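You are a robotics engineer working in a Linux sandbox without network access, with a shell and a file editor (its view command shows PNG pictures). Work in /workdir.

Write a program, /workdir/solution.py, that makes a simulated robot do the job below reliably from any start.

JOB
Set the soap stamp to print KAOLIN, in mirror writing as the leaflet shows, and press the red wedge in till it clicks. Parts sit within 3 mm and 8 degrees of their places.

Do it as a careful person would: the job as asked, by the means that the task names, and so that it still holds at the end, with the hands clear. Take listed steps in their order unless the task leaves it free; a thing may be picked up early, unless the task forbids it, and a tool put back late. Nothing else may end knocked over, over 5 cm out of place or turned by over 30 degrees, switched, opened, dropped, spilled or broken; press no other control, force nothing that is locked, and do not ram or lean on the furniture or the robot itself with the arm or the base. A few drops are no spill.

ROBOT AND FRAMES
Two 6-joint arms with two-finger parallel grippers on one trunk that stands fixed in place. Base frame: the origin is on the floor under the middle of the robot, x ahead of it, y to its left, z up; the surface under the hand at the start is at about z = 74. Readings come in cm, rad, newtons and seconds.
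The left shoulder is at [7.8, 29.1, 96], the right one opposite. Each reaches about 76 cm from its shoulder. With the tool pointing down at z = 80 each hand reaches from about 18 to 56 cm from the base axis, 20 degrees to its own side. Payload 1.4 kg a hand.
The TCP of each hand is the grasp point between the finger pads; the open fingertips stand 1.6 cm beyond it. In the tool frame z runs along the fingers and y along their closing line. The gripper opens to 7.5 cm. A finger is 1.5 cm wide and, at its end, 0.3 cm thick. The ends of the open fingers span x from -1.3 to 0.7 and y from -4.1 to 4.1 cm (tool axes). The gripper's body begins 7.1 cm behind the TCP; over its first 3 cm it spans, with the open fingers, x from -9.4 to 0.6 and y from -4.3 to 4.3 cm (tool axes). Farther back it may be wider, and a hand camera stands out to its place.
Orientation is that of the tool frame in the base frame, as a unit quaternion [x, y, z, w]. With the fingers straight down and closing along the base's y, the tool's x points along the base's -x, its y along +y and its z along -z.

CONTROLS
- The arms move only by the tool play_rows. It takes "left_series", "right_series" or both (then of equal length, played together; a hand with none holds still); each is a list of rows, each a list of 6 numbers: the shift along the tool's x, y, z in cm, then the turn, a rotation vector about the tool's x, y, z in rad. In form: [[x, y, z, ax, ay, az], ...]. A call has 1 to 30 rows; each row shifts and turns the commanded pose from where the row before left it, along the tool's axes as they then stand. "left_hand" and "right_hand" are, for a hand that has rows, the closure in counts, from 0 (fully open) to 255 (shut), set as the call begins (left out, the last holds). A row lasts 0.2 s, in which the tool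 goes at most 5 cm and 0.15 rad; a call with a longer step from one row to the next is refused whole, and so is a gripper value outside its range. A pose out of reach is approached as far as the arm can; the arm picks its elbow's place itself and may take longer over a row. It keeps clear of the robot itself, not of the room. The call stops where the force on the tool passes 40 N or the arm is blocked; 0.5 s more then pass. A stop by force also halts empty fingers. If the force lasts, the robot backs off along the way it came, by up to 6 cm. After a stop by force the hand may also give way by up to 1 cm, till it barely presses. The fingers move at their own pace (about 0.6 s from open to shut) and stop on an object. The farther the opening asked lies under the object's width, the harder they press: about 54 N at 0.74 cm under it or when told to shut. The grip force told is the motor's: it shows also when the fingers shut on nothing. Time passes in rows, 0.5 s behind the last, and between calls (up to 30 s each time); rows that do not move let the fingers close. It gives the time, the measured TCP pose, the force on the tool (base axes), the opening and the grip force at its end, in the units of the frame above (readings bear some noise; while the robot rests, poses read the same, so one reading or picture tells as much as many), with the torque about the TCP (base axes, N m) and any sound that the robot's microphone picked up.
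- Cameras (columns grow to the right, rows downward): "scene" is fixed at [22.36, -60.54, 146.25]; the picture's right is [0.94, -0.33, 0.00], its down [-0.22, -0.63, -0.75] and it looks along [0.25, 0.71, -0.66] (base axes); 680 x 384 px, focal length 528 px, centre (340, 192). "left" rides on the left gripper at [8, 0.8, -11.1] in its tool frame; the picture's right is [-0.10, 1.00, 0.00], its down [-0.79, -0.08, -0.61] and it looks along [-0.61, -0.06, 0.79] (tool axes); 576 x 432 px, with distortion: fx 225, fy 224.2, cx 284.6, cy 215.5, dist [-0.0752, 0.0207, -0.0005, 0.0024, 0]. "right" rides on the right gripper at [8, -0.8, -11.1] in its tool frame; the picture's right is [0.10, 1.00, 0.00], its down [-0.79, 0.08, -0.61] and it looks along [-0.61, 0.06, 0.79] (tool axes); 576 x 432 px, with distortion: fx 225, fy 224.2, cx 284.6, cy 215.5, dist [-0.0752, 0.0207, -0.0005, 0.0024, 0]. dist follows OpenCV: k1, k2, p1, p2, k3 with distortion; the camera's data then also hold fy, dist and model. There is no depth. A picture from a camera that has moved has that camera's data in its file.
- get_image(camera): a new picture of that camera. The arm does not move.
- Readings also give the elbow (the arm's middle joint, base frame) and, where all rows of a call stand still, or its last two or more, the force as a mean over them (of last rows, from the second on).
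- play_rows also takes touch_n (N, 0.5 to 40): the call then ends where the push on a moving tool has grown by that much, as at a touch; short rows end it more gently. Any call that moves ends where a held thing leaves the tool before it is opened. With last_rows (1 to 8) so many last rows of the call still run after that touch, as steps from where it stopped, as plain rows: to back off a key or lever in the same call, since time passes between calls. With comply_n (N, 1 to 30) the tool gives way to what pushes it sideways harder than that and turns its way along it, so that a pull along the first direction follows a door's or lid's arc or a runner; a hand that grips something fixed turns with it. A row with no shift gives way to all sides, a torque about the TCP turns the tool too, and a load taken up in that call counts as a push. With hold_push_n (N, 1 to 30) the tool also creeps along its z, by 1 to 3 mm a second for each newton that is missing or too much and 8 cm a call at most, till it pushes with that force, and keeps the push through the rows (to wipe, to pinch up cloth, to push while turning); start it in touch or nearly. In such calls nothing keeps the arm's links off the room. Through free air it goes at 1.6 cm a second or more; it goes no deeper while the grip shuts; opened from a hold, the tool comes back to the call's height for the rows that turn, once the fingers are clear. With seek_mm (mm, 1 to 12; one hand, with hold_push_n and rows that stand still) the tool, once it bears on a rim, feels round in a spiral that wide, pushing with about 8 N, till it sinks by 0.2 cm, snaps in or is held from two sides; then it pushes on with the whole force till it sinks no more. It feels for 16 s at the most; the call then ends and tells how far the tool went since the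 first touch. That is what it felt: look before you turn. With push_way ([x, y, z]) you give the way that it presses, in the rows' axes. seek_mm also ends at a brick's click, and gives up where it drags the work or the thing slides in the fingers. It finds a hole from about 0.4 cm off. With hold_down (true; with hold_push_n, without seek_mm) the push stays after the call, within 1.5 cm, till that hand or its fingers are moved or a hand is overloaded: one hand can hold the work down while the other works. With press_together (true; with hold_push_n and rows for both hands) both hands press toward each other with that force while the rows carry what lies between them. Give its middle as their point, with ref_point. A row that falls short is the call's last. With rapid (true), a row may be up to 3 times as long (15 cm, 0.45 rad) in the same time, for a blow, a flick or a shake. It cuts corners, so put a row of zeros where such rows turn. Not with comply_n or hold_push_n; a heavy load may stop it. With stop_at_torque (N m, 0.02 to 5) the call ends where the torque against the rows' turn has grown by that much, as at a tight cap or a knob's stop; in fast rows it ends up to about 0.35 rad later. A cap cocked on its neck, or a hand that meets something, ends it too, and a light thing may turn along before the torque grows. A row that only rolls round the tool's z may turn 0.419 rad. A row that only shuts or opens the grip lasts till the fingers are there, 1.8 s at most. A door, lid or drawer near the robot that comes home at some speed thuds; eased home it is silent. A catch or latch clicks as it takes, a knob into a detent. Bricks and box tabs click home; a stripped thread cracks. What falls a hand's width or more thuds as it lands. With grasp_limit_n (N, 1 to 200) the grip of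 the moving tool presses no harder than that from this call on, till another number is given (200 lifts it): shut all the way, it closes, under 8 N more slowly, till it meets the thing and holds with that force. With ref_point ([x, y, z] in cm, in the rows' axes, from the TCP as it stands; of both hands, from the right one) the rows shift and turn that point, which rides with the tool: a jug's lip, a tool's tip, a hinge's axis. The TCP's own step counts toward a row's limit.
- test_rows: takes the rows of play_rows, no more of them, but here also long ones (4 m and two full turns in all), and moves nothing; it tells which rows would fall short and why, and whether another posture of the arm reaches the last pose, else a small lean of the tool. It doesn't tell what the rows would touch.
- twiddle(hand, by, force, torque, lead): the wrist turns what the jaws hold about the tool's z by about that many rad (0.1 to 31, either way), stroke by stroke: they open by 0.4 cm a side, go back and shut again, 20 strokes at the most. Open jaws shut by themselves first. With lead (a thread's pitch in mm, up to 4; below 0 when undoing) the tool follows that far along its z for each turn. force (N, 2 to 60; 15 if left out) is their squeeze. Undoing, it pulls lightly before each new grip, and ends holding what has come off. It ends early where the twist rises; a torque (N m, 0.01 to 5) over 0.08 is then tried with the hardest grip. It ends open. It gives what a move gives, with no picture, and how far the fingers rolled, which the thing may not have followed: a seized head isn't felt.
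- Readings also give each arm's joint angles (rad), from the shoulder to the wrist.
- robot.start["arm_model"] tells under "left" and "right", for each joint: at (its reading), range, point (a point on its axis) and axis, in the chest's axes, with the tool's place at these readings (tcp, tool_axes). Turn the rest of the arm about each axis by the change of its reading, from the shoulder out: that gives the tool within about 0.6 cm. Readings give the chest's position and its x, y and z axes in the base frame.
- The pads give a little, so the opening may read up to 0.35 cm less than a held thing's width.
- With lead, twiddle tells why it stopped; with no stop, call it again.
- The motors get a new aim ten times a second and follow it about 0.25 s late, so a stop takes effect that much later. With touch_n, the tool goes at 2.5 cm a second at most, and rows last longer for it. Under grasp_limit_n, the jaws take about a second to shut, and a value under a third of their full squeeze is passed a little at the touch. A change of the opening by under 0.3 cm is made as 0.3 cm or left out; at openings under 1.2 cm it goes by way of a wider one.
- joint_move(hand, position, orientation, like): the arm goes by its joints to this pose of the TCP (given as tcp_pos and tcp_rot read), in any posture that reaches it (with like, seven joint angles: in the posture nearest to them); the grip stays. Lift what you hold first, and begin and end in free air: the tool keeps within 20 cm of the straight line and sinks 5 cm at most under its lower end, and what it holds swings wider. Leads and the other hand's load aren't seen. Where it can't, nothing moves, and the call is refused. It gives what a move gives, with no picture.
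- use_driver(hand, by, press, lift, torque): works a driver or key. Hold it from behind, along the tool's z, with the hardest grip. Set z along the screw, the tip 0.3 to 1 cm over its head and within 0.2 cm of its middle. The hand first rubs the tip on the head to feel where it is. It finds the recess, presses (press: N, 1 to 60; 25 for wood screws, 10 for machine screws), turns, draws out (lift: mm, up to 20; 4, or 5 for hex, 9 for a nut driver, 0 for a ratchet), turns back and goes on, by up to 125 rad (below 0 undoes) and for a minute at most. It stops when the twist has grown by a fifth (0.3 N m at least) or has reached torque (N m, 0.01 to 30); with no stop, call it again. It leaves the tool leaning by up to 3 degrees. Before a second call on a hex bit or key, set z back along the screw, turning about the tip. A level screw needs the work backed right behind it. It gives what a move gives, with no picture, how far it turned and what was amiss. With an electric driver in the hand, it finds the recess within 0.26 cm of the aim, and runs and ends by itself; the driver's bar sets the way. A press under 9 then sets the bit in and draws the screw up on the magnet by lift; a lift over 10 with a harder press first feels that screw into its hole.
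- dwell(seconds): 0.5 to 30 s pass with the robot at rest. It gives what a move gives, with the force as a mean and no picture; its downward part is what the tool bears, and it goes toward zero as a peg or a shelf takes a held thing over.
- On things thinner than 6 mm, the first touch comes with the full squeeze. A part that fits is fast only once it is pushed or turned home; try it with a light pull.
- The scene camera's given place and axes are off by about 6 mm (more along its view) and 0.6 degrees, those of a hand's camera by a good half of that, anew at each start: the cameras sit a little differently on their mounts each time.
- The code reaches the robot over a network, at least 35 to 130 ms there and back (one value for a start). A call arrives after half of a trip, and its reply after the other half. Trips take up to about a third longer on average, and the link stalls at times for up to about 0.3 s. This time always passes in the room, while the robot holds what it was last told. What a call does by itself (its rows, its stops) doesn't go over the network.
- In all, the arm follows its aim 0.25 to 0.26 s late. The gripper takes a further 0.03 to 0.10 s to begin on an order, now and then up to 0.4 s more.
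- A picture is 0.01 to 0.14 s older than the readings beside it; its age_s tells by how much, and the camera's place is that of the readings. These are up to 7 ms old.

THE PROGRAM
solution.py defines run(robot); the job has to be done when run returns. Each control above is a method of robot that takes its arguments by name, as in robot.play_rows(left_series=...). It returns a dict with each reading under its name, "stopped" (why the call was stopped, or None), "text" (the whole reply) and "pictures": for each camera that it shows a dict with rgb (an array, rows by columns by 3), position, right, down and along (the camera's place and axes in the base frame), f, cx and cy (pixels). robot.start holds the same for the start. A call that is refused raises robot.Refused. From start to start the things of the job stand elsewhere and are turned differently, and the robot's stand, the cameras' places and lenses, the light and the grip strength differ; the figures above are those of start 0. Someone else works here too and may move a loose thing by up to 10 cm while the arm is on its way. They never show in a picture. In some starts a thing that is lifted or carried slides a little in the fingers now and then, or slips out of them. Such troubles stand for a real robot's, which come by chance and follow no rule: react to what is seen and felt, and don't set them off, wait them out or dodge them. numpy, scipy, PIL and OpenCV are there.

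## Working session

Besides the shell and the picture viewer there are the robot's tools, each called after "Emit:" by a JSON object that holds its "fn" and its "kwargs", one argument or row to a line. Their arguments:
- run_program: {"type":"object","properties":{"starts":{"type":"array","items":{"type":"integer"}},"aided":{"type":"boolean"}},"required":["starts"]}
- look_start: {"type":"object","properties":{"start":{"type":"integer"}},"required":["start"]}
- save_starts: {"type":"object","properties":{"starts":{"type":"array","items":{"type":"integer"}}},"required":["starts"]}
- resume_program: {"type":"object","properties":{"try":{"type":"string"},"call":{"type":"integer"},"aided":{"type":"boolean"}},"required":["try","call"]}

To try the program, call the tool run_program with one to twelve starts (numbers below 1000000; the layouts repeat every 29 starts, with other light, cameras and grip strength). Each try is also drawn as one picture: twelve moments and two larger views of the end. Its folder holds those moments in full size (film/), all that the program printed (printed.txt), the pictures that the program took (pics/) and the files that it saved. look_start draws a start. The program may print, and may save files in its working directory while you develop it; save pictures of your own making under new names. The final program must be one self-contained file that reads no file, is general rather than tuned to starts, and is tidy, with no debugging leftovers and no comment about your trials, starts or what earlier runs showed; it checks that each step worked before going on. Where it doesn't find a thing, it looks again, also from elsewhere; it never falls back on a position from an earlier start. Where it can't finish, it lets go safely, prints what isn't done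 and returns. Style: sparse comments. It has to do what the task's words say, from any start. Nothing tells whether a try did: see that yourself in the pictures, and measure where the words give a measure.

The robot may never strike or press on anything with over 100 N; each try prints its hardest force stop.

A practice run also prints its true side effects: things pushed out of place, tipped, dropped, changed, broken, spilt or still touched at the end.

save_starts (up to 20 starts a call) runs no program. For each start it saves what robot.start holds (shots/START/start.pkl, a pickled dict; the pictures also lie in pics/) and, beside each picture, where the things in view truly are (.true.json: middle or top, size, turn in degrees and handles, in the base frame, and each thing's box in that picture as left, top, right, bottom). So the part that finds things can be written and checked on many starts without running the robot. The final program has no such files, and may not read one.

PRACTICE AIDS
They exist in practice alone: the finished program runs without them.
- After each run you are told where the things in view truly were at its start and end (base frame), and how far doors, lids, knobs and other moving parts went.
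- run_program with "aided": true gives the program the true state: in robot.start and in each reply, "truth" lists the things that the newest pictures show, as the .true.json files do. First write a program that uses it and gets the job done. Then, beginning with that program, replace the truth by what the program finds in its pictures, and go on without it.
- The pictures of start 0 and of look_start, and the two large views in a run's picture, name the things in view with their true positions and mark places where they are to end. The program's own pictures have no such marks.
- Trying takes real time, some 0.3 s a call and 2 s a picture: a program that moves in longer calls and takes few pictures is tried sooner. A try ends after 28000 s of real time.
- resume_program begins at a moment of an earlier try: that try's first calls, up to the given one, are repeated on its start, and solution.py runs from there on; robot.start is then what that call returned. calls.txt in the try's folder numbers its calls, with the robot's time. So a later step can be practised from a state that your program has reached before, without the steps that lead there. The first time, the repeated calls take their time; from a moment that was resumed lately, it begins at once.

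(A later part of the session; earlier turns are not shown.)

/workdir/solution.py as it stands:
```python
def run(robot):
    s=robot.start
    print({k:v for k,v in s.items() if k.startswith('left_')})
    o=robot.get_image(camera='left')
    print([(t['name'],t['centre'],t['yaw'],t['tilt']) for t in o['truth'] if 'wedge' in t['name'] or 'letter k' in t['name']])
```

View /workdir/tmp/a.png

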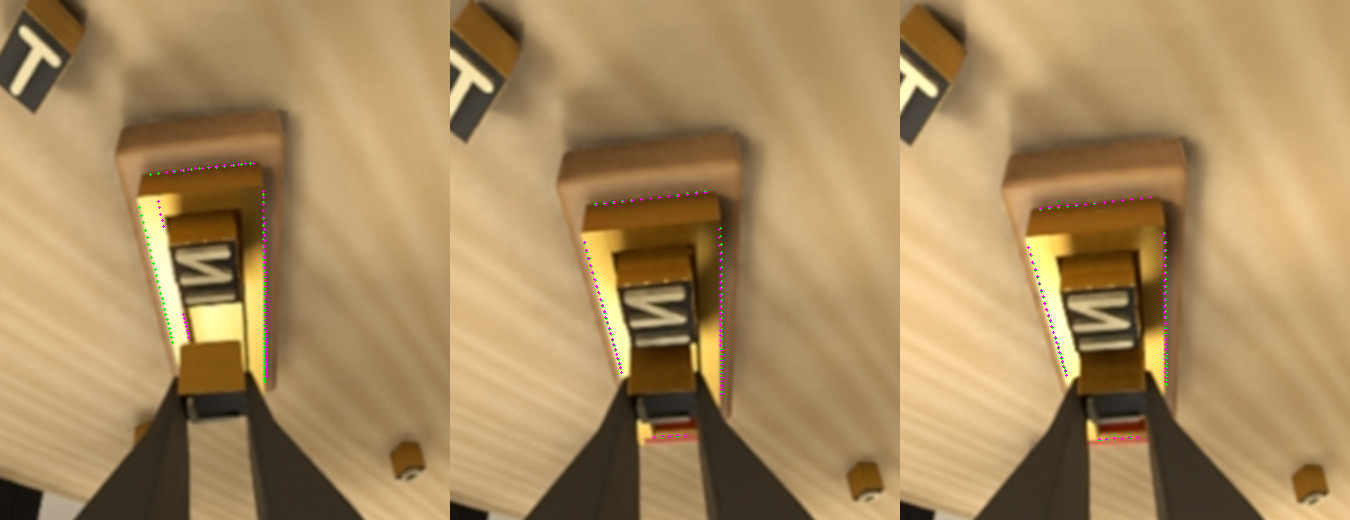

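```bash
cd /workdir && ls && ls src dev && wc -l src/*.py && cat dev/mk.sh && ls runs 2>/dev/null | tail -5
```

```text
__pycache__
dev
pics
runs
shots
solution.py
src
start0
tmp
dev:
an4.py
b1.py
b2.py
dbg.py
e1.py
e10.py
e11.py
e12.py
e2.py
e3.py
e4.py
e5.py
e6.py
e7.py
e8.py
e9.py
ed.py
fit0.py
fit1.py
gl0.py
hist.py
hov.py
k1.py
kin0.py
lay.py
lib.py
mk.sh
mont.py
pl.py
pv.py
res.py
rp.py
sab.py
sm.py
st.py
t1.py
t10.py
t11.py
t2.py
t3.py
t4.py
t5.py
t6.py
t7.py
t8.py
t9.py
v1.py
v2.py
v3.py
v4.py
w1.py
w2.py
w3.py
x1.py
x10.py
x11.py
x12.py
x2.py
x3.py
x4.py
x5.py
x6.py
x7.py
x8.py
x9.py
xlib.py
ylib.py

src:
p1_geom.py
p2_vision.py
p3_world.py
p4_plan.py
p5_motion.py
p6_job.py
   224 src/p1_geom.py
   506 src/p2_vision.py
   540 src/p3_world.py
   357 src/p4_plan.py
   141 src/p5_motion.py
   416 src/p6_job.py
  2184 total
#!/bin/bash
# usage: mk.sh extra-files...   builds solution.py from src + extras
cd /workdir; cat src/p*.py "$@" > solution.py
040_start99
041_start89
042_start89
043_start98
044_start96
```

```bash
cd /workdir && cat src/p1_geom.py src/p2_vision.py
```

```text
"""Sets the soap stamp to print KAOLIN and locks it with the red wedge.

Lengths are in cm, angles in rad, and a pose is a 4x4 matrix. The holder's x runs along its
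channel toward the red end; a part's x is its width, y the letter's up, z its height.
"""
import re
from dataclasses import dataclass
from functools import lru_cache, partial
from itertools import product

import cv2
import numpy as np
from scipy import ndimage
from scipy.spatial.transform import Rotation

inv = np.linalg.inv
norm = np.linalg.norm
deg = np.radians
UP = np.array([0.0, 0.0, 1.0])
HANDS = ("left", "right")
SIDE = {"left": 1, "right": -1}


# ---------------------------------------------------------------- poses

def turn(vector):
    return cv2.Rodrigues(np.asarray(vector, float))[0]


def turn_of(R):
    return Rotation.from_matrix(R[:3, :3]).as_rotvec()


def pose(position=(0, 0, 0), R=None):
    T = np.eye(4)
    T[:3, 3] = position
    if R is not None:
        T[:3, :3] = R
    return T


def step(x):
    return pose(x[:3], turn(x[3:6]))


def step_between(A, B):
    D = inv(A) @ B
    return np.r_[D[:3, 3], turn_of(D)]


def spin(angle):
    return pose(R=turn([0, 0, angle]))


def raised(T, height):
    return pose(height * UP) @ T


def apply(T, points):
    return np.asarray(points, float) @ T[:3, :3].T + T[:3, 3]


def heading(T):
    return np.arctan2(T[1, 0], T[0, 0])


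def wrap(angle, period=2 * np.pi):
    return (angle + period / 2) % period - period / 2


def jacobian(function, x, h=1e-4):
    y = function(x)
    return np.stack([(function(x + h * e) - y) / h for e in np.eye(len(x))], -1)


def facing(yaw, tilt):
    """Tool axes: fingers down, the camera behind, tipped forward by tilt and turned by yaw."""
    return turn([0, 0, yaw]) @ turn([0, np.pi - tilt, 0])


# ---------------------------------------------------------------- arms

UPPER_ARM, FOREARM, CRANK = 26.4, np.hypot(24.5, 6.0), np.arctan2(6.0, 24.5)
SHOULDER_OUT, WRIST_LINK = 2.0, 7.405
TCP_IN_WRIST = np.array([4.4, 0.0, 16.62])
LEAST_BEND = 0.2
JOINT_LOW = np.array([-2.5, -1.53, 0.36, -1.53, -1.53, -2.05])
JOINT_HIGH = np.array([2.5, 2.05, 3.05, 1.53, 1.53, 2.05])


def forward(base, q):
    """Joints: base, shoulder, elbow, wrist pitch, wrist yaw, wrist roll."""
    fore = q[1] + q[2] - CRANK
    wrist = np.array([SHOULDER_OUT + UPPER_ARM * np.sin(q[1]) + FOREARM * np.sin(fore), 0,
                      UPPER_ARM * np.cos(q[1]) + FOREARM * np.cos(fore)])
    R = turn([0, q[1] + q[2] + q[3], 0])
    wrist += WRIST_LINK * R[:, 2]
    R = R @ turn([q[4], 0, 0]) @ turn([0, 0, q[5]])
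    return pose(base, turn([0, 0, q[0]])) @ pose(wrist + R @ TCP_IN_WRIST, R)


def forearm(base, q):
    """Points along the forearm, from its middle to the wrist."""
    fore, lengths = q[1] + q[2] - CRANK, np.array([0.5, 0.75, 1]) * FOREARM
    out = SHOULDER_OUT + UPPER_ARM * np.sin(q[1]) + lengths * np.sin(fore)
    return base + np.c_[out * np.cos(q[0]), out * np.sin(q[0]), UPPER_ARM * np.cos(q[1]) + lengths * np.cos(fore)]


def inverse(base, T, least_bend=0.0):
    """Joints for one pose or a stack of them; an arm too short stays short at the same height."""
    R = T[..., :3, :3]
    w = T[..., :3, 3] - R @ TCP_IN_WRIST - base
    swing = np.arctan2(w[..., 1], w[..., 0])
    c, s = np.cos(swing)[..., None], np.sin(swing)[..., None]
    out, across = c * R[..., 0, :] + s * R[..., 1, :], c * R[..., 1, :] - s * R[..., 0, :]
    pitch = np.arctan2(out[..., 2], R[..., 2, 2]) % (2 * np.pi)
    r = np.hypot(w[..., 0], w[..., 1]) - WRIST_LINK * np.sin(pitch) - SHOULDER_OUT
    z = w[..., 2] - WRIST_LINK * np.cos(pitch)
    squares, twice = UPPER_ARM ** 2 + FOREARM ** 2, 2 * UPPER_ARM * FOREARM
    r = np.minimum(r, np.sqrt(np.maximum(squares + twice * np.cos(least_bend) - z * z, 0)))
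    bend = np.arccos(np.clip((r * r + z * z - squares) / twice, -1, 1))
    lean = np.arctan2(r, z) - np.arctan2(FOREARM * np.sin(bend), UPPER_ARM + FOREARM * np.cos(bend))
    return np.stack([swing, lean, bend + CRANK, pitch - lean - bend - CRANK,
                     -np.arcsin(np.clip(across[..., 2], -1, 1)),
                     np.arctan2(across[..., 0], across[..., 1])], -1)


def joint_room(q):
    """How far the joints are from their ends; 1 leaves just enough for corrections."""
    return (np.minimum(q - JOINT_LOW, JOINT_HIGH - q) / [0.1, 0.1, 0.24, 0.07, 0.1, 0.1]).min()


# ---------------------------------------------------------------- parts

WEDGE, HOLDER, TABLE, HAND = "wedge", "holder", "table", "hand"
LETTERS = tuple(reversed("KAOLIN"))
ORDER = (*LETTERS, WEDGE)
SYMMETRIC = ("N", "I", "O", WEDGE)
STROKES = {
    "N": [[(-1, 1), (-1, -1), (1, 1), (1, -1)]],
    "I": [[(0, 1), (0, -1)]],
    "L": [[(1, 1), (1, -1), (-1, -1)]],
    "O": [[(np.cos(a), np.sin(a)) for a in np.linspace(0, 2 * np.pi, 17)]],
    "A": [[(-1, -1), (0, 1), (1, -1)], [(-.7, -.43), (.7, -.43)]],
    "K": [[(1, 1), (1, -1)], [(-1, 1), (1, -.25)], [(.22, .2), (-1, -1)]],
    "E": [[(-1, 1), (1, 1), (1, -1), (-1, -1)], [(1, 0), (-.6, 0)]],
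    "T": [[(-1, 1), (1, 1)], [(0, 1), (0, -1)]],
}
GLYPH_HALF, STROKE_RADIUS = np.array([0.43, 0.68]), 0.122
RELIEF = 0.28
SIZE = {name: np.array([1.0 if name == "I" else 1.4, 2.0, 2.4]) for name in STROKES}
SIZE[WEDGE] = np.array([1.4, 2.0, 2.1])
WEDGE_FOOT = np.array([0.3, 0.03, 0.8])

BASE_HALF = np.array([6.3, 2.6])
FRAME_HALF, FRAME_FOOT, RIM = np.array([5.5, 1.82]), 2.25, 3.6
MOUTH_HALF, FLOOR = np.array([4.84, 1.15]), 2.7
CHANNEL_HALF = 4.7
STRIPE, PATCH = (4.95, 5.41, 1.58), (3.42, 4.58, 0.88)


def slot(name):
    """The part's pose in the holder when the row is closed up."""
    before = sum(SIZE[other][0] for other in ORDER[:ORDER.index(name)])
    return pose((before + SIZE[name][0] / 2 - CHANNEL_HALF, 0, FLOOR + SIZE[name][2] / 2))


def box_corners(half, low, high):
    return np.array([(x * half[0], y * half[1], z) for z in (low, high)
                     for x, y in ((-1, -1), (1, -1), (1, 1), (-1, 1))])


def shoulder(name):
    """Height of the top of the part's flat sides over its middle."""
    return SIZE[name][2] / 2 - (0 if name == WEDGE else RELIEF)


@lru_cache(None)
def solid(name):
    """Corners about the part's middle, and its faces, anticlockwise from outside, top first."""
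    half = SIZE[name] / 2
    if name == WEDGE:
        corners = np.r_[box_corners(half[:2] - WEDGE_FOOT[:2], -half[2], 0)[:4],
                        box_corners(half, WEDGE_FOOT[2] - half[2], half[2])]
    else:
        corners = box_corners(half, -half[2], shoulder(name))
    top = len(corners) - 4
    sides = [(k + i, k + (i + 1) % 4, k + 4 + (i + 1) % 4, k + 4 + i)
             for k in range(0, top, 4) for i in range(4)]
    return corners, np.array([range(top, top + 4), (3, 2, 1, 0)] + sides)


def outline(name):
    if name == HOLDER:
        return np.r_[box_corners(BASE_HALF, 0, FRAME_FOOT), box_corners(FRAME_HALF, FRAME_FOOT, RIM)]
    return box_corners(SIZE[name] / 2, -SIZE[name][2] / 2, SIZE[name][2] / 2)


def lowest(name, M):
    return apply(M, solid(name)[0])[:, 2].min()


def glyph_distance(name, x, y):
    best = np.inf
    for line in STROKES[name]:
        points = np.array(line) * GLYPH_HALF
            d = b - a
            t = np.clip(((x - a[0]) * d[0] + (y - a[1]) * d[1]) / (d @ d), 0, 1)
            best = np.minimum(best, np.hypot(x - a[0] - t * d[0], y - a[1] - t * d[1]))
    return best - STROKE_RADIUS


# ---------------------------------------------------------------- hand

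TIP, FINGER_FRONT, PAD, FULL_OPENING = 1.6, 0.57, 0.05, 7.5
# Cuts through a finger: height over its tip, x of its back edge, thickness.
FINGER_CUTS = ((0, -0.68, 0.27), (1.5, -2.2, 0.5), (3.0, -3.9, 0.9), (6.5, -9.0, 3.0))


def finger_pieces(opening, side):
    cuts = [[(x, side * (opening / 2 + PAD + y), TIP - h) for y in (0, thick) for x in (FINGER_FRONT, back)]
            for h, back, thick in FINGER_CUTS]
    return [np.array(a + b) for a, b in zip(cuts, cuts[1:])]


# ---------------------------------------------------------------- pictures

class View:
    """A hand camera's picture, its colours divided by the table's."""

    def __init__(self, picture, blur=0.6):
        self.blur = blur
        self.focal = np.array([picture["f"], picture.get("fy", picture["f"])])
        self.centre = np.array([picture["cx"], picture["cy"]])
        self.dist = np.array(picture.get("dist", np.zeros(5)), float)
        self.read_pose = pose(picture["position"],
                              np.array([picture["right"], picture["down"], picture["along"]]).T)
        rgb = picture["rgb"].astype(np.float32) + 2
        self.shape = rgb.shape[:2]
        r, g, b = rgb[:self.shape[0] // 2:3, ::3].reshape(-1, 3).T
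        woody = (r > g) & (r < 1.4 * g) & (b < 0.92 * g) & (b > 0.55 * g) & (g > 45)
        if woody.sum() < 50:
            woody[:] = True
        tint = np.array([np.median((r / g)[woody]), 1, np.median((b / g)[woody])])
        self.image = rgb / (tint * np.median(g[woody])).astype(np.float32)
        r, g, b = self.image.transpose(2, 0, 1)
        self.yellow = g - b
        self.brassy = (g - b) / (g + 0.05)
        self.ruddy = (r - g) / (r + 0.05)
        self.hidden = np.zeros(self.shape, np.uint8)

    def project(self, points):
        depth = np.maximum(points[..., 2], 0.05)
        x, y = np.clip(points[..., 0] / depth, -3, 3), np.clip(points[..., 1] / depth, -3, 3)
        k1, k2, p1, p2, k3 = self.dist
        r = x * x + y * y
        s = 1 + r * (k1 + r * (k2 + r * k3))
        return np.stack([x * s + 2 * p1 * x * y + p2 * (r + 2 * x * x),
                         y * s + p1 * (r + 2 * y * y) + 2 * p2 * x * y], -1) * self.focal + self.centre

    def ray(self, pixel):
        K = np.array([[self.focal[0], 0, self.centre[0]], [0, self.focal[1], self.centre[1]], [0, 0, 1]])
        return np.r_[cv2.undistortPoints(np.array([[pixel]], float), K, self.dist).ravel(), 1]

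    def sample(self, pixels, image=None, outside=0.0):
        pixels = pixels.astype(np.float32)
        return cv2.remap(self.image if image is None else image, pixels[..., 0], pixels[..., 1],
                         cv2.INTER_LINEAR, borderValue=(outside,) * 4)

    def plane(self, M, xs, ys):
        """The pixels of a grid in the xy plane of M."""
        x, y = np.meshgrid(xs, ys)
        return self.project(apply(M, np.stack([x, y, 0 * x], -1)))

    def steep(self, M, xs, ys, least):
        """Which points of that grid the camera looks down on by more than this angle."""
        x, y = np.meshgrid(xs, ys)
        camera = inv(M)[:3, 3]
        return np.arctan2(camera[2], np.hypot(x - camera[0], y - camera[1])) > least

    def cover(self, mask, points, grow=0):
        hull = cv2.convexHull(np.round(np.clip(self.project(points), -2000, 2000)).astype(np.int32))
        cv2.fillConvexPoly(mask, hull, 1)
        if grow:
            cv2.polylines(mask, [hull], True, 1, 2 * grow)
        return mask

    def free(self, pixels, mask=None):
        u, v = np.round(pixels[..., 0]).astype(int), np.round(pixels[..., 1]).astype(int)
        inside = (u > 2) & (v > 2) & (u < self.shape[1] - 3) & (v < self.shape[0] - 3)
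        mask = self.hidden if mask is None else mask
        return inside & (mask[v * inside, u * inside] == 0)


@dataclass
class Fit:
    pose: np.ndarray
    cost: float
    information: np.ndarray = None
    offset: np.ndarray = None
    total: float = 0.0


def solve_step(J, r, prior, moved):
    information, gradient = J.T @ J, J.T @ r
    return np.linalg.solve(information + prior, gradient - prior @ moved), information, gradient


def settle_fit(M, cost, information, gradient, total=0.0):
    information = information + 1e-2 * np.eye(6)
    return Fit(M, cost, information, np.linalg.solve(information, gradient), total)


# ---------------------------------------------------------------- edges in a picture

def line_marks(a, b, inward, spacing):
    """Rows of (point, direction, inward) along a straight edge."""
    a, b = np.array(a, float), np.array(b, float)
    count = max(1, round(norm(b - a) / spacing))
    return [(a + (b - a) * (k + 0.5) / count, (b - a) / norm(b - a), inward) for k in range(count)]


def edge_offsets(view, coarse, fine, pixels, normals, reach):
    """Where along each normal the picture rises, and by how much."""
    def profiles(image, s):
        grid, along = pixels[:, None] + s[..., None] * normals[:, None], (normals[:, ::-1] * (1, -1))[:, None]
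        return sum(view.sample(grid + k * along, image) for k in (-1, 0, 1)) / 3

    s = np.arange(-reach, reach + 0.1, 0.5)[None]
    rise = profiles(coarse, s + 1) - profiles(coarse, s - 1)
    k = (rise * np.exp(-0.5 * (s / reach) ** 2)).argmax(1)
    offsets = s[0, k]
    for _ in range(3):
        window = profiles(fine, offsets[:, None] + np.arange(-2, 2.1, 0.5))
        share = np.clip((window - window[:, :1]) / np.maximum(window[:, -1:] - window[:, :1], 1e-3), 0, 1)
        offsets = offsets + 2.25 - 0.5 * share.sum(1)
    return offsets, rise[np.arange(len(k)), k]


def fit_edges(view, M, marks_for, coarse, fine, prior, reaches, mask):
    """Fits edges that rise inward; the cost is the share of the visible ones that are missing."""
    start = M
    for reach in reaches:
        points, directions, inward = marks_for(inv(M)[:3, 3]).transpose(1, 0, 2)
        pixels = view.project(apply(M, points))
        normals = (view.project(apply(M, points + 0.01 * directions)) - pixels)[:, ::-1] * (1, -1)
        normals *= np.sign(((view.project(apply(M, points + 0.01 * inward)) - pixels) * normals).sum(1))[:, None]
        normals /= norm(normals, axis=1, keepdims=True) + 1e-9
        shown = np.all([view.free(pixels + k * normals, mask) for k in (-2, 0, 2)], 0)
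        if shown.sum() < 12:
            return Fit(M, 1.0, total=shown.sum())
        points, pixels, normals = points[shown], pixels[shown], normals[shown]
        offsets, rise = edge_offsets(view, coarse, fine, pixels, normals, reach)
        J = jacobian(lambda x: (view.project(apply(M @ step(x), points)) * normals).sum(1), np.zeros(6))
        x = np.zeros(6)
        for spread in (reach, reach / 2, reach / 4):
            weight = (rise > 0.12) / (1 + ((offsets - J @ x) / spread) ** 2) / (0.3 * reach)
            x, information, gradient = solve_step(J * weight[:, None], offsets * weight, prior,
                                                  step_between(start, M))
        cost = 1 - np.mean((rise > 0.12) & (abs(offsets - J @ x) < 0.8))
        M, gradient = M @ step(x), gradient - information @ x
    return settle_fit(M, cost, information, gradient, shown.sum())


def holder_marks(camera):
    marks = []
    for axis, sign in product((0, 1), (-1, 1)):
        out, across = np.eye(3)[axis] * sign, np.eye(3)[1 - axis] * (FRAME_HALF[1 - axis] - 0.15)
        wall_shown = camera @ out > FRAME_HALF[axis]
        if axis == 1 or sign < 0 or camera @ out > FRAME_HALF[axis] + 3:
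            middle = out * FRAME_HALF[axis] + UP * (FRAME_FOOT if wall_shown else RIM)
< truncated lines 373-466 >
...      self.low = np.maximum(np.floor(pixels.min(0)).astype(int) - margin, 0)
        high = np.minimum(np.ceil(pixels.max(0)).astype(int) + margin + 1, view.shape[::-1])
        self.window = np.s_[self.low[1]:high[1], self.low[0]:high[0]]
        self.image = view.image[self.window]
        self.open = (mask[self.window] == 0).astype(np.float32)
        self.size = self.image.shape[1::-1]
        self.u, self.v = (np.arange(n, dtype=np.float32) for n in self.size)

    def polygon(self, corners):
        edge = np.roll(corners, -1, 0) - corners
        edge /= norm(edge, axis=1, keepdims=True) + 1e-6
        e, c = edge[:, :, None, None], corners[:, :, None, None]
        depth = (self.u - c[:, 0]) * e[:, 1] - (self.v[:, None] - c[:, 1]) * e[:, 0]
        inside = np.clip(depth + 0.5, 0, 1)
        return np.maximum(inside[0] + inside[2] - 1, 0) * np.maximum(inside[1] + inside[3] - 1, 0)

    def glyph(self, name, M, z):
        corners = box_corners((25 * TEXEL, 35 * TEXEL), z, z)[:4]
        pixels = (self.view.project(apply(M, corners)) - self.low) * 3 + 1
        H = cv2.getPerspectiveTransform(np.float32([(0, 0), (50, 0), (50, 70), (0, 70)]), np.float32(pixels))
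        return cv2.warpPerspective(glyph_texture(name), H, (3 * self.size[0], 3 * self.size[1]))

    def layers(self, name, M, blur=None):
        """How much of each pixel every face covers, then the letter's top and its flanks."""
        corners, faces = solid(name)
        points = apply(M, corners)
        pixels = (self.view.project(points) - self.low).astype(np.float32)
        a, b, c = (points[faces[:, i]] for i in range(3))
        shown = (np.cross(b - a, c - b) * a).sum(1) < 0
        out = np.zeros((*self.size[::-1], len(faces) + 2), np.float32)
        for k in np.flatnonzero(shown):
            out[..., k] = self.polygon(pixels[faces[k]])
        if name != WEDGE and shown[0]:
            top, middle, foot = (self.glyph(name, M, SIZE[name][2] / 2 - RELIEF * k) for k in (0, 0.5, 1))
            whole = cv2.resize(np.maximum(np.maximum(top, middle), foot), self.size, interpolation=cv2.INTER_AREA)
            out *= (1 - whole)[..., None]
            out[..., -2] = cv2.resize(top, self.size, interpolation=cv2.INTER_AREA)
            out[..., -1] = whole - out[..., -2]
        return cv2.GaussianBlur(out, (7, 7), blur or self.view.blur)

    def explain(self, name, layers, weight):
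        """The backdrop and the colours that fit these layers best."""
        body = layers.sum(2)
        around = (body < 0.02).astype(np.float32) + 1e-6
        near, far = (cv2.GaussianBlur(np.dstack([self.image * around[..., None], around]), (0, 0), s)
                     for s in (1.5, 5))
        mix = near + 0.02 * far
        backdrop = mix[..., :3] / mix[..., 3:]
        n = layers.shape[2]
        tints = ["red"] * n if name == WEDGE else ["face"] + ["ochre"] * (n - 3) + ["letter", "flank"]
        usual = np.array([TINTS[t] for t in tints], np.float32)
        A = layers.reshape(-1, n) * weight.reshape(-1, 1)
        b = (self.image - backdrop * (1 - body)[..., None]).reshape(-1, 3) * weight.reshape(-1, 1)
        guess = A @ usual
        usual = usual * np.clip((guess * b).sum() / ((guess * guess).sum() + 1e-6), 0.2, 2)
        hold = 1.0 + 0.004 * body.sum()
        colours = np.linalg.solve(A.T @ A + hold * np.eye(n), A.T @ b + hold * usual).astype(np.float32)
        return backdrop, colours, usual

    @staticmethod
    def paint(layers, backdrop, colours):
        image = layers @ colours + backdrop * (1 - layers.sum(2, keepdims=True))
        grey = (image @ LUMA)[..., None]
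        return grey + cv2.GaussianBlur(image - grey, (5, 5), COLOUR_BLUR)

    def best_blur(self, name, M):
        def total(blur):
            layers = self.layers(name, M, blur)
            error = (self.image - self.paint(layers, *self.explain(name, layers, self.open)[:2])) @ COLOUR_AXES
            return (self.open * np.log1p((error ** 2).sum(2) / 0.1 ** 2)).sum()

        return min(BLURS, key=total)

    def fit(self, name, M, prior, rounds=7):
        start, weight = M, self.open
        pixel = norm(M[:3, 3]) / self.view.focal[0]
        nudges = np.array([0.2, 0.2, 0.2, 0.15, 0.15, 0.15]) * pixel
        for k in range(rounds):
            layers = self.layers(name, M)
            backdrop, colours, usual = self.explain(name, layers, weight)
            drawn = self.paint(layers, backdrop, colours)
            level = float(usual[0, 0] / TINTS["red" if name == WEDGE else "face"][0])
            error = (self.image - drawn) @ COLOUR_AXES / level
            square = (error ** 2).sum(2)
            weight = self.open / np.sqrt(1 + square / (0.3 if k < 2 else 0.12) ** 2)
            J = np.stack([(self.paint(self.layers(name, M @ step(h * e)), backdrop, colours) - drawn)
                          @ COLOUR_AXES / (h * level) for h, e in zip(nudges, np.eye(6))], -1)
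            scale = weight[..., None] / 0.15
            x, information, gradient = solve_step((J * scale[..., None]).reshape(-1, 6).astype(float),
                                                  (error * scale).ravel(), prior, step_between(start, M))
            size = max(norm(x[:3]), norm(x[3:])) / pixel
            if k == rounds - 1 or (size < 0.1 and k > 1):
                break
            M = M @ step(x * min(1, 3 / size))
        total = (self.open * np.log1p(square / 0.1 ** 2)).sum()
        cost = self.misfit(name, M, layers, self.paint(layers, backdrop, usual), square) if level > 0.25 else 1.0
        return settle_fit(M, cost, information, gradient, total)

    def misfit(self, name, M, layers, expected, square):
        """Under 0.15 where the drawing is right, over 0.2 where it is wrong or mostly hidden."""
        body = layers.sum(2)
        corners = self.view.project(apply(M, outline(name))).astype(np.float32)
        if (body * self.open).sum() < 0.5 * cv2.contourArea(cv2.convexHull(corners)) + 10:
            return 1.0
        seen = cv2.dilate(body, np.ones((3, 3))) * self.open
        error = np.sqrt(np.average(np.minimum(square, 0.3), weights=seen))
        brassy = self.view.brassy[self.window]
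        if name == WEDGE:
            red = (self.view.ruddy[self.window] > 0.35) & (brassy < 0.25)
            sheen = (brassy < -0.1) & (self.image[..., 1] < 0.6) & (self.setting == HAND)
            ring = cv2.dilate(body, np.ones((9, 9))) * (1 - cv2.dilate(body, np.ones((3, 3)))) * self.open
            unlike = 1 - np.average(red | sheen, weights=seen * body ** 4)
            unlike += (self.setting == TABLE) * (red * ring).sum() / (ring.sum() + 1)
        else:
            face = layers[..., [0, -2, -1]].sum(2)
            side, top = (body - face) ** 8 * self.open, face ** 4 * self.open
            unlike = (side * (brassy < 0.2)).sum() / (side.sum() + 5)
            if self.setting != HAND and (face * self.open).sum() > 0.1 * body.sum():
                (a, b), (_, c) = np.cov(self.image[..., 2].ravel(), expected[..., 2].ravel(), aweights=top.ravel()) + 1e-6
                unlike += 1 - b / np.sqrt(a * c) * min(1, abs(b) / c / 0.6)
                unlike += 1.5 * max(np.average(brassy > 0.25, weights=top) - 0.3, 0)
        return float(np.hypot(error * (0.7 if self.setting == HAND else 1), 0.6 * unlike))


LETTER_GRID, LETTER_TURNS = 0.1, deg(np.arange(0, 360, 6))


@lru_cache(None)
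def letter_templates():
    axis = np.arange(-11, 12) * LETTER_GRID
    gx, gy = np.meshgrid(axis, axis)
    keys, shapes, masks = [], [], []
    for name, angle in product(STROKES, LETTER_TURNS):
        if name in SYMMETRIC and angle >= np.pi:
            continue
        x, y = gx * np.cos(angle) + gy * np.sin(angle), gy * np.cos(angle) - gx * np.sin(angle)
        mask = ((abs(x) < SIZE[name][0] / 2 - 0.05) & (abs(y) < 0.93)).ravel().astype(float)
        shape = np.clip(0.5 - glyph_distance(name, x, y) / 0.24, 0, 1).ravel()
        shape = (shape - shape @ mask / mask.sum()) * mask
        keys.append((name, angle))
        shapes.append(shape / norm(shape))
        masks.append(mask)
    return keys, np.array(shapes, np.float32), np.array(masks, np.float32)


def letter_guesses(view, M, reach=9, most=6, names=STROKES):
    """Likely (name, pose) of a letter block standing near M, a level frame at a block's middle."""
    keys, shapes, masks = letter_templates()
    axis = np.arange(-11 - reach, 12 + reach) * LETTER_GRID
    top = view.sample(view.plane(M @ pose((0, 0, 1.17)), axis, axis), outside=1.0)[..., 2]
    windows = np.lib.stride_tricks.sliding_window_view(np.ascontiguousarray(top), (23, 23)).reshape(-1, 529)
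    count = masks.sum(1)
    spread = np.maximum(windows ** 2 @ masks.T - (windows @ masks.T) ** 2 / count, 0)
    score = windows @ shapes.T / np.sqrt(spread + 0.01 * count)
    best, guesses = score.max(0), []
    for k in np.argsort(-best) if best.max() > 0.55 else []:
        name, angle = keys[k]
        if best[k] < best.max() - 0.3 or len(guesses) == most:
            break
        period = np.pi if name in SYMMETRIC else 2 * np.pi
        if name in names and all(name != n or abs(wrap(angle - a, period)) > 0.8 for n, a, _ in guesses):
            row, column = divmod(score[:, k].argmax(), 2 * reach + 1)
            shift = ((column - reach) * LETTER_GRID, (row - reach) * LETTER_GRID, 0)
            guesses.append((name, angle, M @ pose(shift) @ spin(angle)))
    return [(name, guess) for name, _, guess in guesses]


def letter_in_row(view, name, M):
    """Where the letter's top shows best in the channel near M, and how well from 0 to 1."""
    grid, half = 0.05, round(SIZE[name][0] * 10) - 1
    xs, ys = np.arange(-half - 9, half + 25) * grid, np.arange(-24, 25) * grid
    top = M @ pose((0, 0, SIZE[name][2] / 2 - 0.05))
    image = view.sample(view.plane(top, xs, ys))[..., 2]
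    x, y = np.meshgrid(np.arange(-half, half + 1) * grid, np.arange(-18, 19) * grid)
    shape = np.clip(0.5 - glyph_distance(name, x, y) / 0.24, 0, 1).astype(np.float32)
    _, score, _, (column, row) = cv2.minMaxLoc(cv2.matchTemplate(image, shape, cv2.TM_CCOEFF_NORMED))
    return M @ pose((xs[column + half], ys[row + 18], 0)), score


def block_spots(view, M, half, mask):
    """Level frames, at the height of M, on the small things that stand out from the table."""
    grid = 0.25
    xs, ys = (np.arange(-h - 3, h + 3.1, grid) for h in half)
    pixels = view.plane(M, xs, ys)
    blue = np.ascontiguousarray(view.image[..., 2])
    table = cv2.morphologyEx(cv2.blur(blue, (7, 7)), cv2.MORPH_CLOSE, np.ones((61, 61)))
    dark = np.clip((0.72 - blue / np.minimum(table, 1.1)) / 0.2, 0, 1)
    shown = (view.free(pixels, mask) & view.steep(M, xs, ys, deg(32))).astype(np.float32)
    dark = view.sample(pixels, dark) * shown
    radius = np.hypot(*np.mgrid[-13:14, -13:14]) * grid
    kernels = [k.astype(np.float32) / k.sum() for k in (radius < 1.1, (radius > 2.3) & (radius < 3.2))]
    middle, ring = (cv2.filter2D(dark, -1, k) / (cv2.filter2D(shown, -1, k) + 0.02) for k in kernels)
    score = cv2.GaussianBlur(middle - ring, (0, 0), 1.5) * (cv2.filter2D(shown, -1, kernels[0]) > 0.9)
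    rows, columns = np.nonzero((score > 0.3) & (score == cv2.dilate(score, np.ones((11, 11)))))
    return [M @ pose((xs[c], ys[r], 0)) for r, c in zip(rows, columns)]


def coloured(view, M):
    """Whether there is more than a shadow at M."""
    axis = np.linspace(-1, 1, 11)
    pixels = view.plane(M, axis, axis)
    return np.mean((abs(view.sample(pixels, view.brassy) - 0.06) > 0.18) | (view.sample(pixels, view.ruddy) > 0.3)) > 0.3


def wedge_guesses(view, M, reach=1.6):
    axis = np.arange(-reach, reach, 0.1)
    pixels = view.plane(M, axis, axis)
    rows, columns = np.nonzero((view.sample(pixels, view.ruddy) > 0.4) & (view.sample(pixels, view.brassy) < 0.25))
    if len(rows) < 120:
        return []
    middle = M @ pose((axis[columns].mean(), axis[rows].mean(), 0))
    return [(WEDGE, middle @ spin(angle)) for angle in deg(np.arange(0, 180, 30))]


class Silhouette:
    """The pixels round M that have the colour of the part's plain faces."""

    def __init__(self, view, name, M, mask):
        self.view, self.name = view, name
        radius = int(3.2 * view.focal[0] / M[2, 3])
        self.low = np.round(view.project(M[:3, 3])).astype(int) - radius
        grid = np.stack(np.meshgrid(*(low + np.arange(2 * radius + 1) for low in self.low)), -1)
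        brassy, ruddy = view.sample(grid, view.brassy), view.sample(grid, view.ruddy)
        coloured = (ruddy > 0.3) & (brassy < 0.25) if name == WEDGE else (brassy > 0.24) & (ruddy < 0.4)
        self.open = view.free(grid, mask).astype(np.float32)
        self.shape = coloured * self.open
        self.area = self.shape.sum() * (M[2, 3] / view.focal[0]) ** 2

    def match(self, M):
        """M moved across the view to where it fits best, and the overlap there from 0 to 1."""
        corners, faces = solid(self.name)
        points = apply(M, corners)
        pixels = self.view.project(points)
        low = np.floor(pixels.min(0))
        drawn = np.zeros((np.ceil(pixels.max(0)) - low + 1).astype(int)[::-1] * 2, np.uint8)
        for a, b, c, d in faces[int(self.name != WEDGE):]:
            if np.cross(points[b] - points[a], points[c] - points[b]) @ points[a] < 0:
                cv2.fillConvexPoly(drawn, np.round((pixels[[a, b, c, d]] - low + 0.25) * 32).astype(np.int32), 1, shift=4)
        drawn = cv2.resize(drawn.astype(np.float32), None, fx=0.5, fy=0.5, interpolation=cv2.INTER_AREA)
        if np.any(np.greater(drawn.shape, self.shape.shape)):
            return M, 0.0
        both, shown = (cv2.matchTemplate(image, drawn, cv2.TM_CCORR) for image in (self.shape, self.open))
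        _, overlap, _, place = cv2.minMaxLoc(both / (shown + self.shape.sum() - both + 1))
        ray = self.view.ray(self.view.project(M[:3, 3]) + self.low + place - low)
        return pose(ray * M[2, 3], M[:3, :3]), overlap


def identify(view, M, prior, mask, hints=()):
    """The part that stands at M as (name, fit), or None where that isn't clear."""
    guesses = wedge_guesses(view, M @ pose((0, 0, -0.15))) or letter_guesses(view, M)
    if not guesses or view.free(view.project(apply(guesses[0][1], outline(WEDGE))), mask).sum() < 7:
        return None
    patch = Patch(view, *guesses[0], 7, mask)
    tried = []
    for name, guess in [*hints, *guesses]:
        tried.append((name, patch.fit(name, guess, prior, 5)))
        if len(tried) == 2 + len(hints) and name != WEDGE and min(fit.cost for _, fit in tried) > 0.4:
            return None
    tried.sort(key=lambda t: t[1].total)
    name, fit = tried[0]
    period = np.pi if name in SYMMETRIC else 2 * np.pi
    rivals = [f.total for n, f in tried if n != name or abs(wrap(heading(inv(fit.pose) @ f.pose), period)) > 0.4]
    if fit.cost > 0.2 or min(rivals, default=np.inf) < 1.06 * fit.total:
        return None
    return name, patch.fit(name, fit.pose, prior)
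```

```bash
cd /workdir && sed -n 135,250p src/p2_vision.py
```

```text
            x, information, gradient = solve_step(J * weight[:, None], offsets * weight, prior,
                                                  step_between(start, M))
        cost = 1 - np.mean((rise > 0.12) & (abs(offsets - J @ x) < 0.8))
        M, gradient = M @ step(x), gradient - information @ x
    return settle_fit(M, cost, information, gradient, shown.sum())


def holder_marks(camera):
    marks = []
    for axis, sign in product((0, 1), (-1, 1)):
        out, across = np.eye(3)[axis] * sign, np.eye(3)[1 - axis] * (FRAME_HALF[1 - axis] - 0.15)
        wall_shown = camera @ out > FRAME_HALF[axis]
        if axis == 1 or sign < 0 or camera @ out > FRAME_HALF[axis] + 3:
            middle = out * FRAME_HALF[axis] + UP * (FRAME_FOOT if wall_shown else RIM)
            marks += line_marks(middle - across, middle + across, UP if wall_shown else -out, 0.25)
    if camera[0] > FRAME_HALF[0] + 3:
        marks += line_marks((STRIPE[1], -1.4, RIM), (STRIPE[1], 1.4, RIM), (1, 0, 0), 0.25)
    marks += line_marks((STRIPE[0], -1.4, RIM), (STRIPE[0], 1.4, RIM), (-1, 0, 0), 0.35)
    return np.array(marks)


def fit_holder(view, M, prior, mask, reaches=(8, 4, 2, 2)):
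    return fit_edges(view, M, holder_marks, np.minimum(view.brassy, 0.45), view.yellow, prior, reaches, mask)


def finger_marks(opening):
    marks = []
    for side in (-1, 1):
        tip, middle = finger_pieces(opening, side)[:2]
        marks += line_marks(tip[0], tip[2], (0, 0, -1), 0.3) * 3
        marks += line_marks(tip[1], tip[5], (1, 0, 0), 0.25)
        for piece in (tip, middle):
            marks += line_marks(piece[2], piece[6], (0, -side, 0), 0.25)
    return np.array(marks)


def fit_fingers(view, M, opening):
    """The tool's pose in the camera, from the outline of the open fingers."""
    dark = -cv2.cvtColor(view.image, cv2.COLOR_RGB2GRAY)
    marks = finger_marks(opening)
    prior = np.diag(np.repeat([0.5, 0.003], 3) ** -2.0)
    return fit_edges(view, M, lambda camera: marks, -np.sqrt(-dark), dark, prior, (10, 6, 3, 2, 2),
                     np.zeros_like(view.hidden))


def stripe_shown(view, M):
    pixels = view.plane(M @ pose((0, 0, RIM)), np.linspace(*STRIPE[:2], 3), np.linspace(-1.2, 1.2, 7))
    red = (view.sample(pixels, view.ruddy) > 0.33) & (view.sample(pixels, view.brassy) < 0.25)
    return np.mean((red & view.free(pixels)).any(1)) > 0.5


HOLDER_GRID = 0.4


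@lru_cache(None)
def holder_templates():
    axis = np.arange(-18, 19) * HOLDER_GRID
    gx, gy = np.meshgrid(axis, axis)
    templates = []
    for angle in deg(np.arange(0, 360, 6)):
        x, y = gx * np.cos(angle) + gy * np.sin(angle), gy * np.cos(angle) - gx * np.sin(angle)
        beyond = np.maximum(abs(x) - FRAME_HALF[0], abs(y) - FRAME_HALF[1])
        brass = np.clip(-beyond / HOLDER_GRID + 0.5, 0, 1) - ((beyond > 0.4) & (beyond < 1.4))
        red = (x > PATCH[0]) & (beyond < 0)
        templates.append((angle, (brass * (1 - red)).astype(np.float32), red.astype(np.float32)))
    return templates


def holder_guess(view, M, half):
    """The likeliest pose of the holder on the table within half of M, and how well it matches."""
    xs, ys = (np.arange(-h - 7.2, h + 7.3, HOLDER_GRID) for h in half)
    pixels = view.plane(M @ pose((0, 0, RIM - 0.3)), xs, ys)
    shown = view.free(pixels) & view.steep(M, xs, ys, deg(30))
    red = (np.clip(view.sample(pixels, view.ruddy) / 0.2 - 1.5, 0, 1) * shown
           * (view.sample(pixels, view.brassy) < 0.2)).astype(np.float32)
    brass = (np.clip(view.sample(pixels, view.brassy) / 0.15 - 1.2, 0, 1) * shown).astype(np.float32)
    best = (-1, M)
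    for angle, brass_shape, red_shape in holder_templates():
        score = (cv2.matchTemplate(brass, brass_shape, cv2.TM_CCORR)
                 + 2 * np.minimum(cv2.matchTemplate(red, red_shape, cv2.TM_CCORR), 20)) / 240
        _, top, _, (column, row) = cv2.minMaxLoc(score)
        if top > best[0]:
            best = (top, M @ pose((xs[column + 18], ys[row + 18], 0)) @ spin(angle))
    return best[1], best[0]


# ---------------------------------------------------------------- blocks in a picture

TEXEL, BLURS, COLOUR_BLUR = 0.03, np.arange(0.35, 1, 0.05), 0.8
LUMA = np.float32([0.299, 0.587, 0.114])
TINTS = {"face": (0.23, 0.24, 0.27), "letter": (1.18, 1.28, 1.37), "flank": (0.56, 0.59, 0.58),
         "ochre": (0.7, 0.56, 0.26), "red": (0.69, 0.255, 0.28)}
COLOUR_AXES = np.array([[0.35, 0.35, 0.35], [0.9, -0.9, 0], [0.35, 0.35, -0.7]], np.float32).T


@lru_cache(None)
def glyph_texture(name):
    x, y = np.meshgrid(np.arange(-25, 26) * TEXEL, np.arange(-35, 36) * TEXEL)
    return np.clip(0.5 - glyph_distance(name, x, y) / (1.5 * TEXEL), 0, 1).astype(np.float32)


class Patch:
    """Compares the picture round one block with a drawing of that block."""

    def __init__(self, view, name, M, margin, mask, setting=TABLE):
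        self.view, self.setting = view, setting
        pixels = view.project(apply(M, outline(name)))
        self.low = np.maximum(np.floor(pixels.min(0)).astype(int) - margin, 0)
        high = np.minimum(np.ceil(pixels.max(0)).astype(int) + margin + 1, view.shape[::-1])
        self.window = np.s_[self.low[1]:high[1], self.low[0]:high[0]]
        self.image = view.image[self.window]
        self.open = (mask[self.window] == 0).astype(np.float32)
        self.size = self.image.shape[1::-1]
        self.u, self.v = (np.arange(n, dtype=np.float32) for n in self.size)

    def polygon(self, corners):
```

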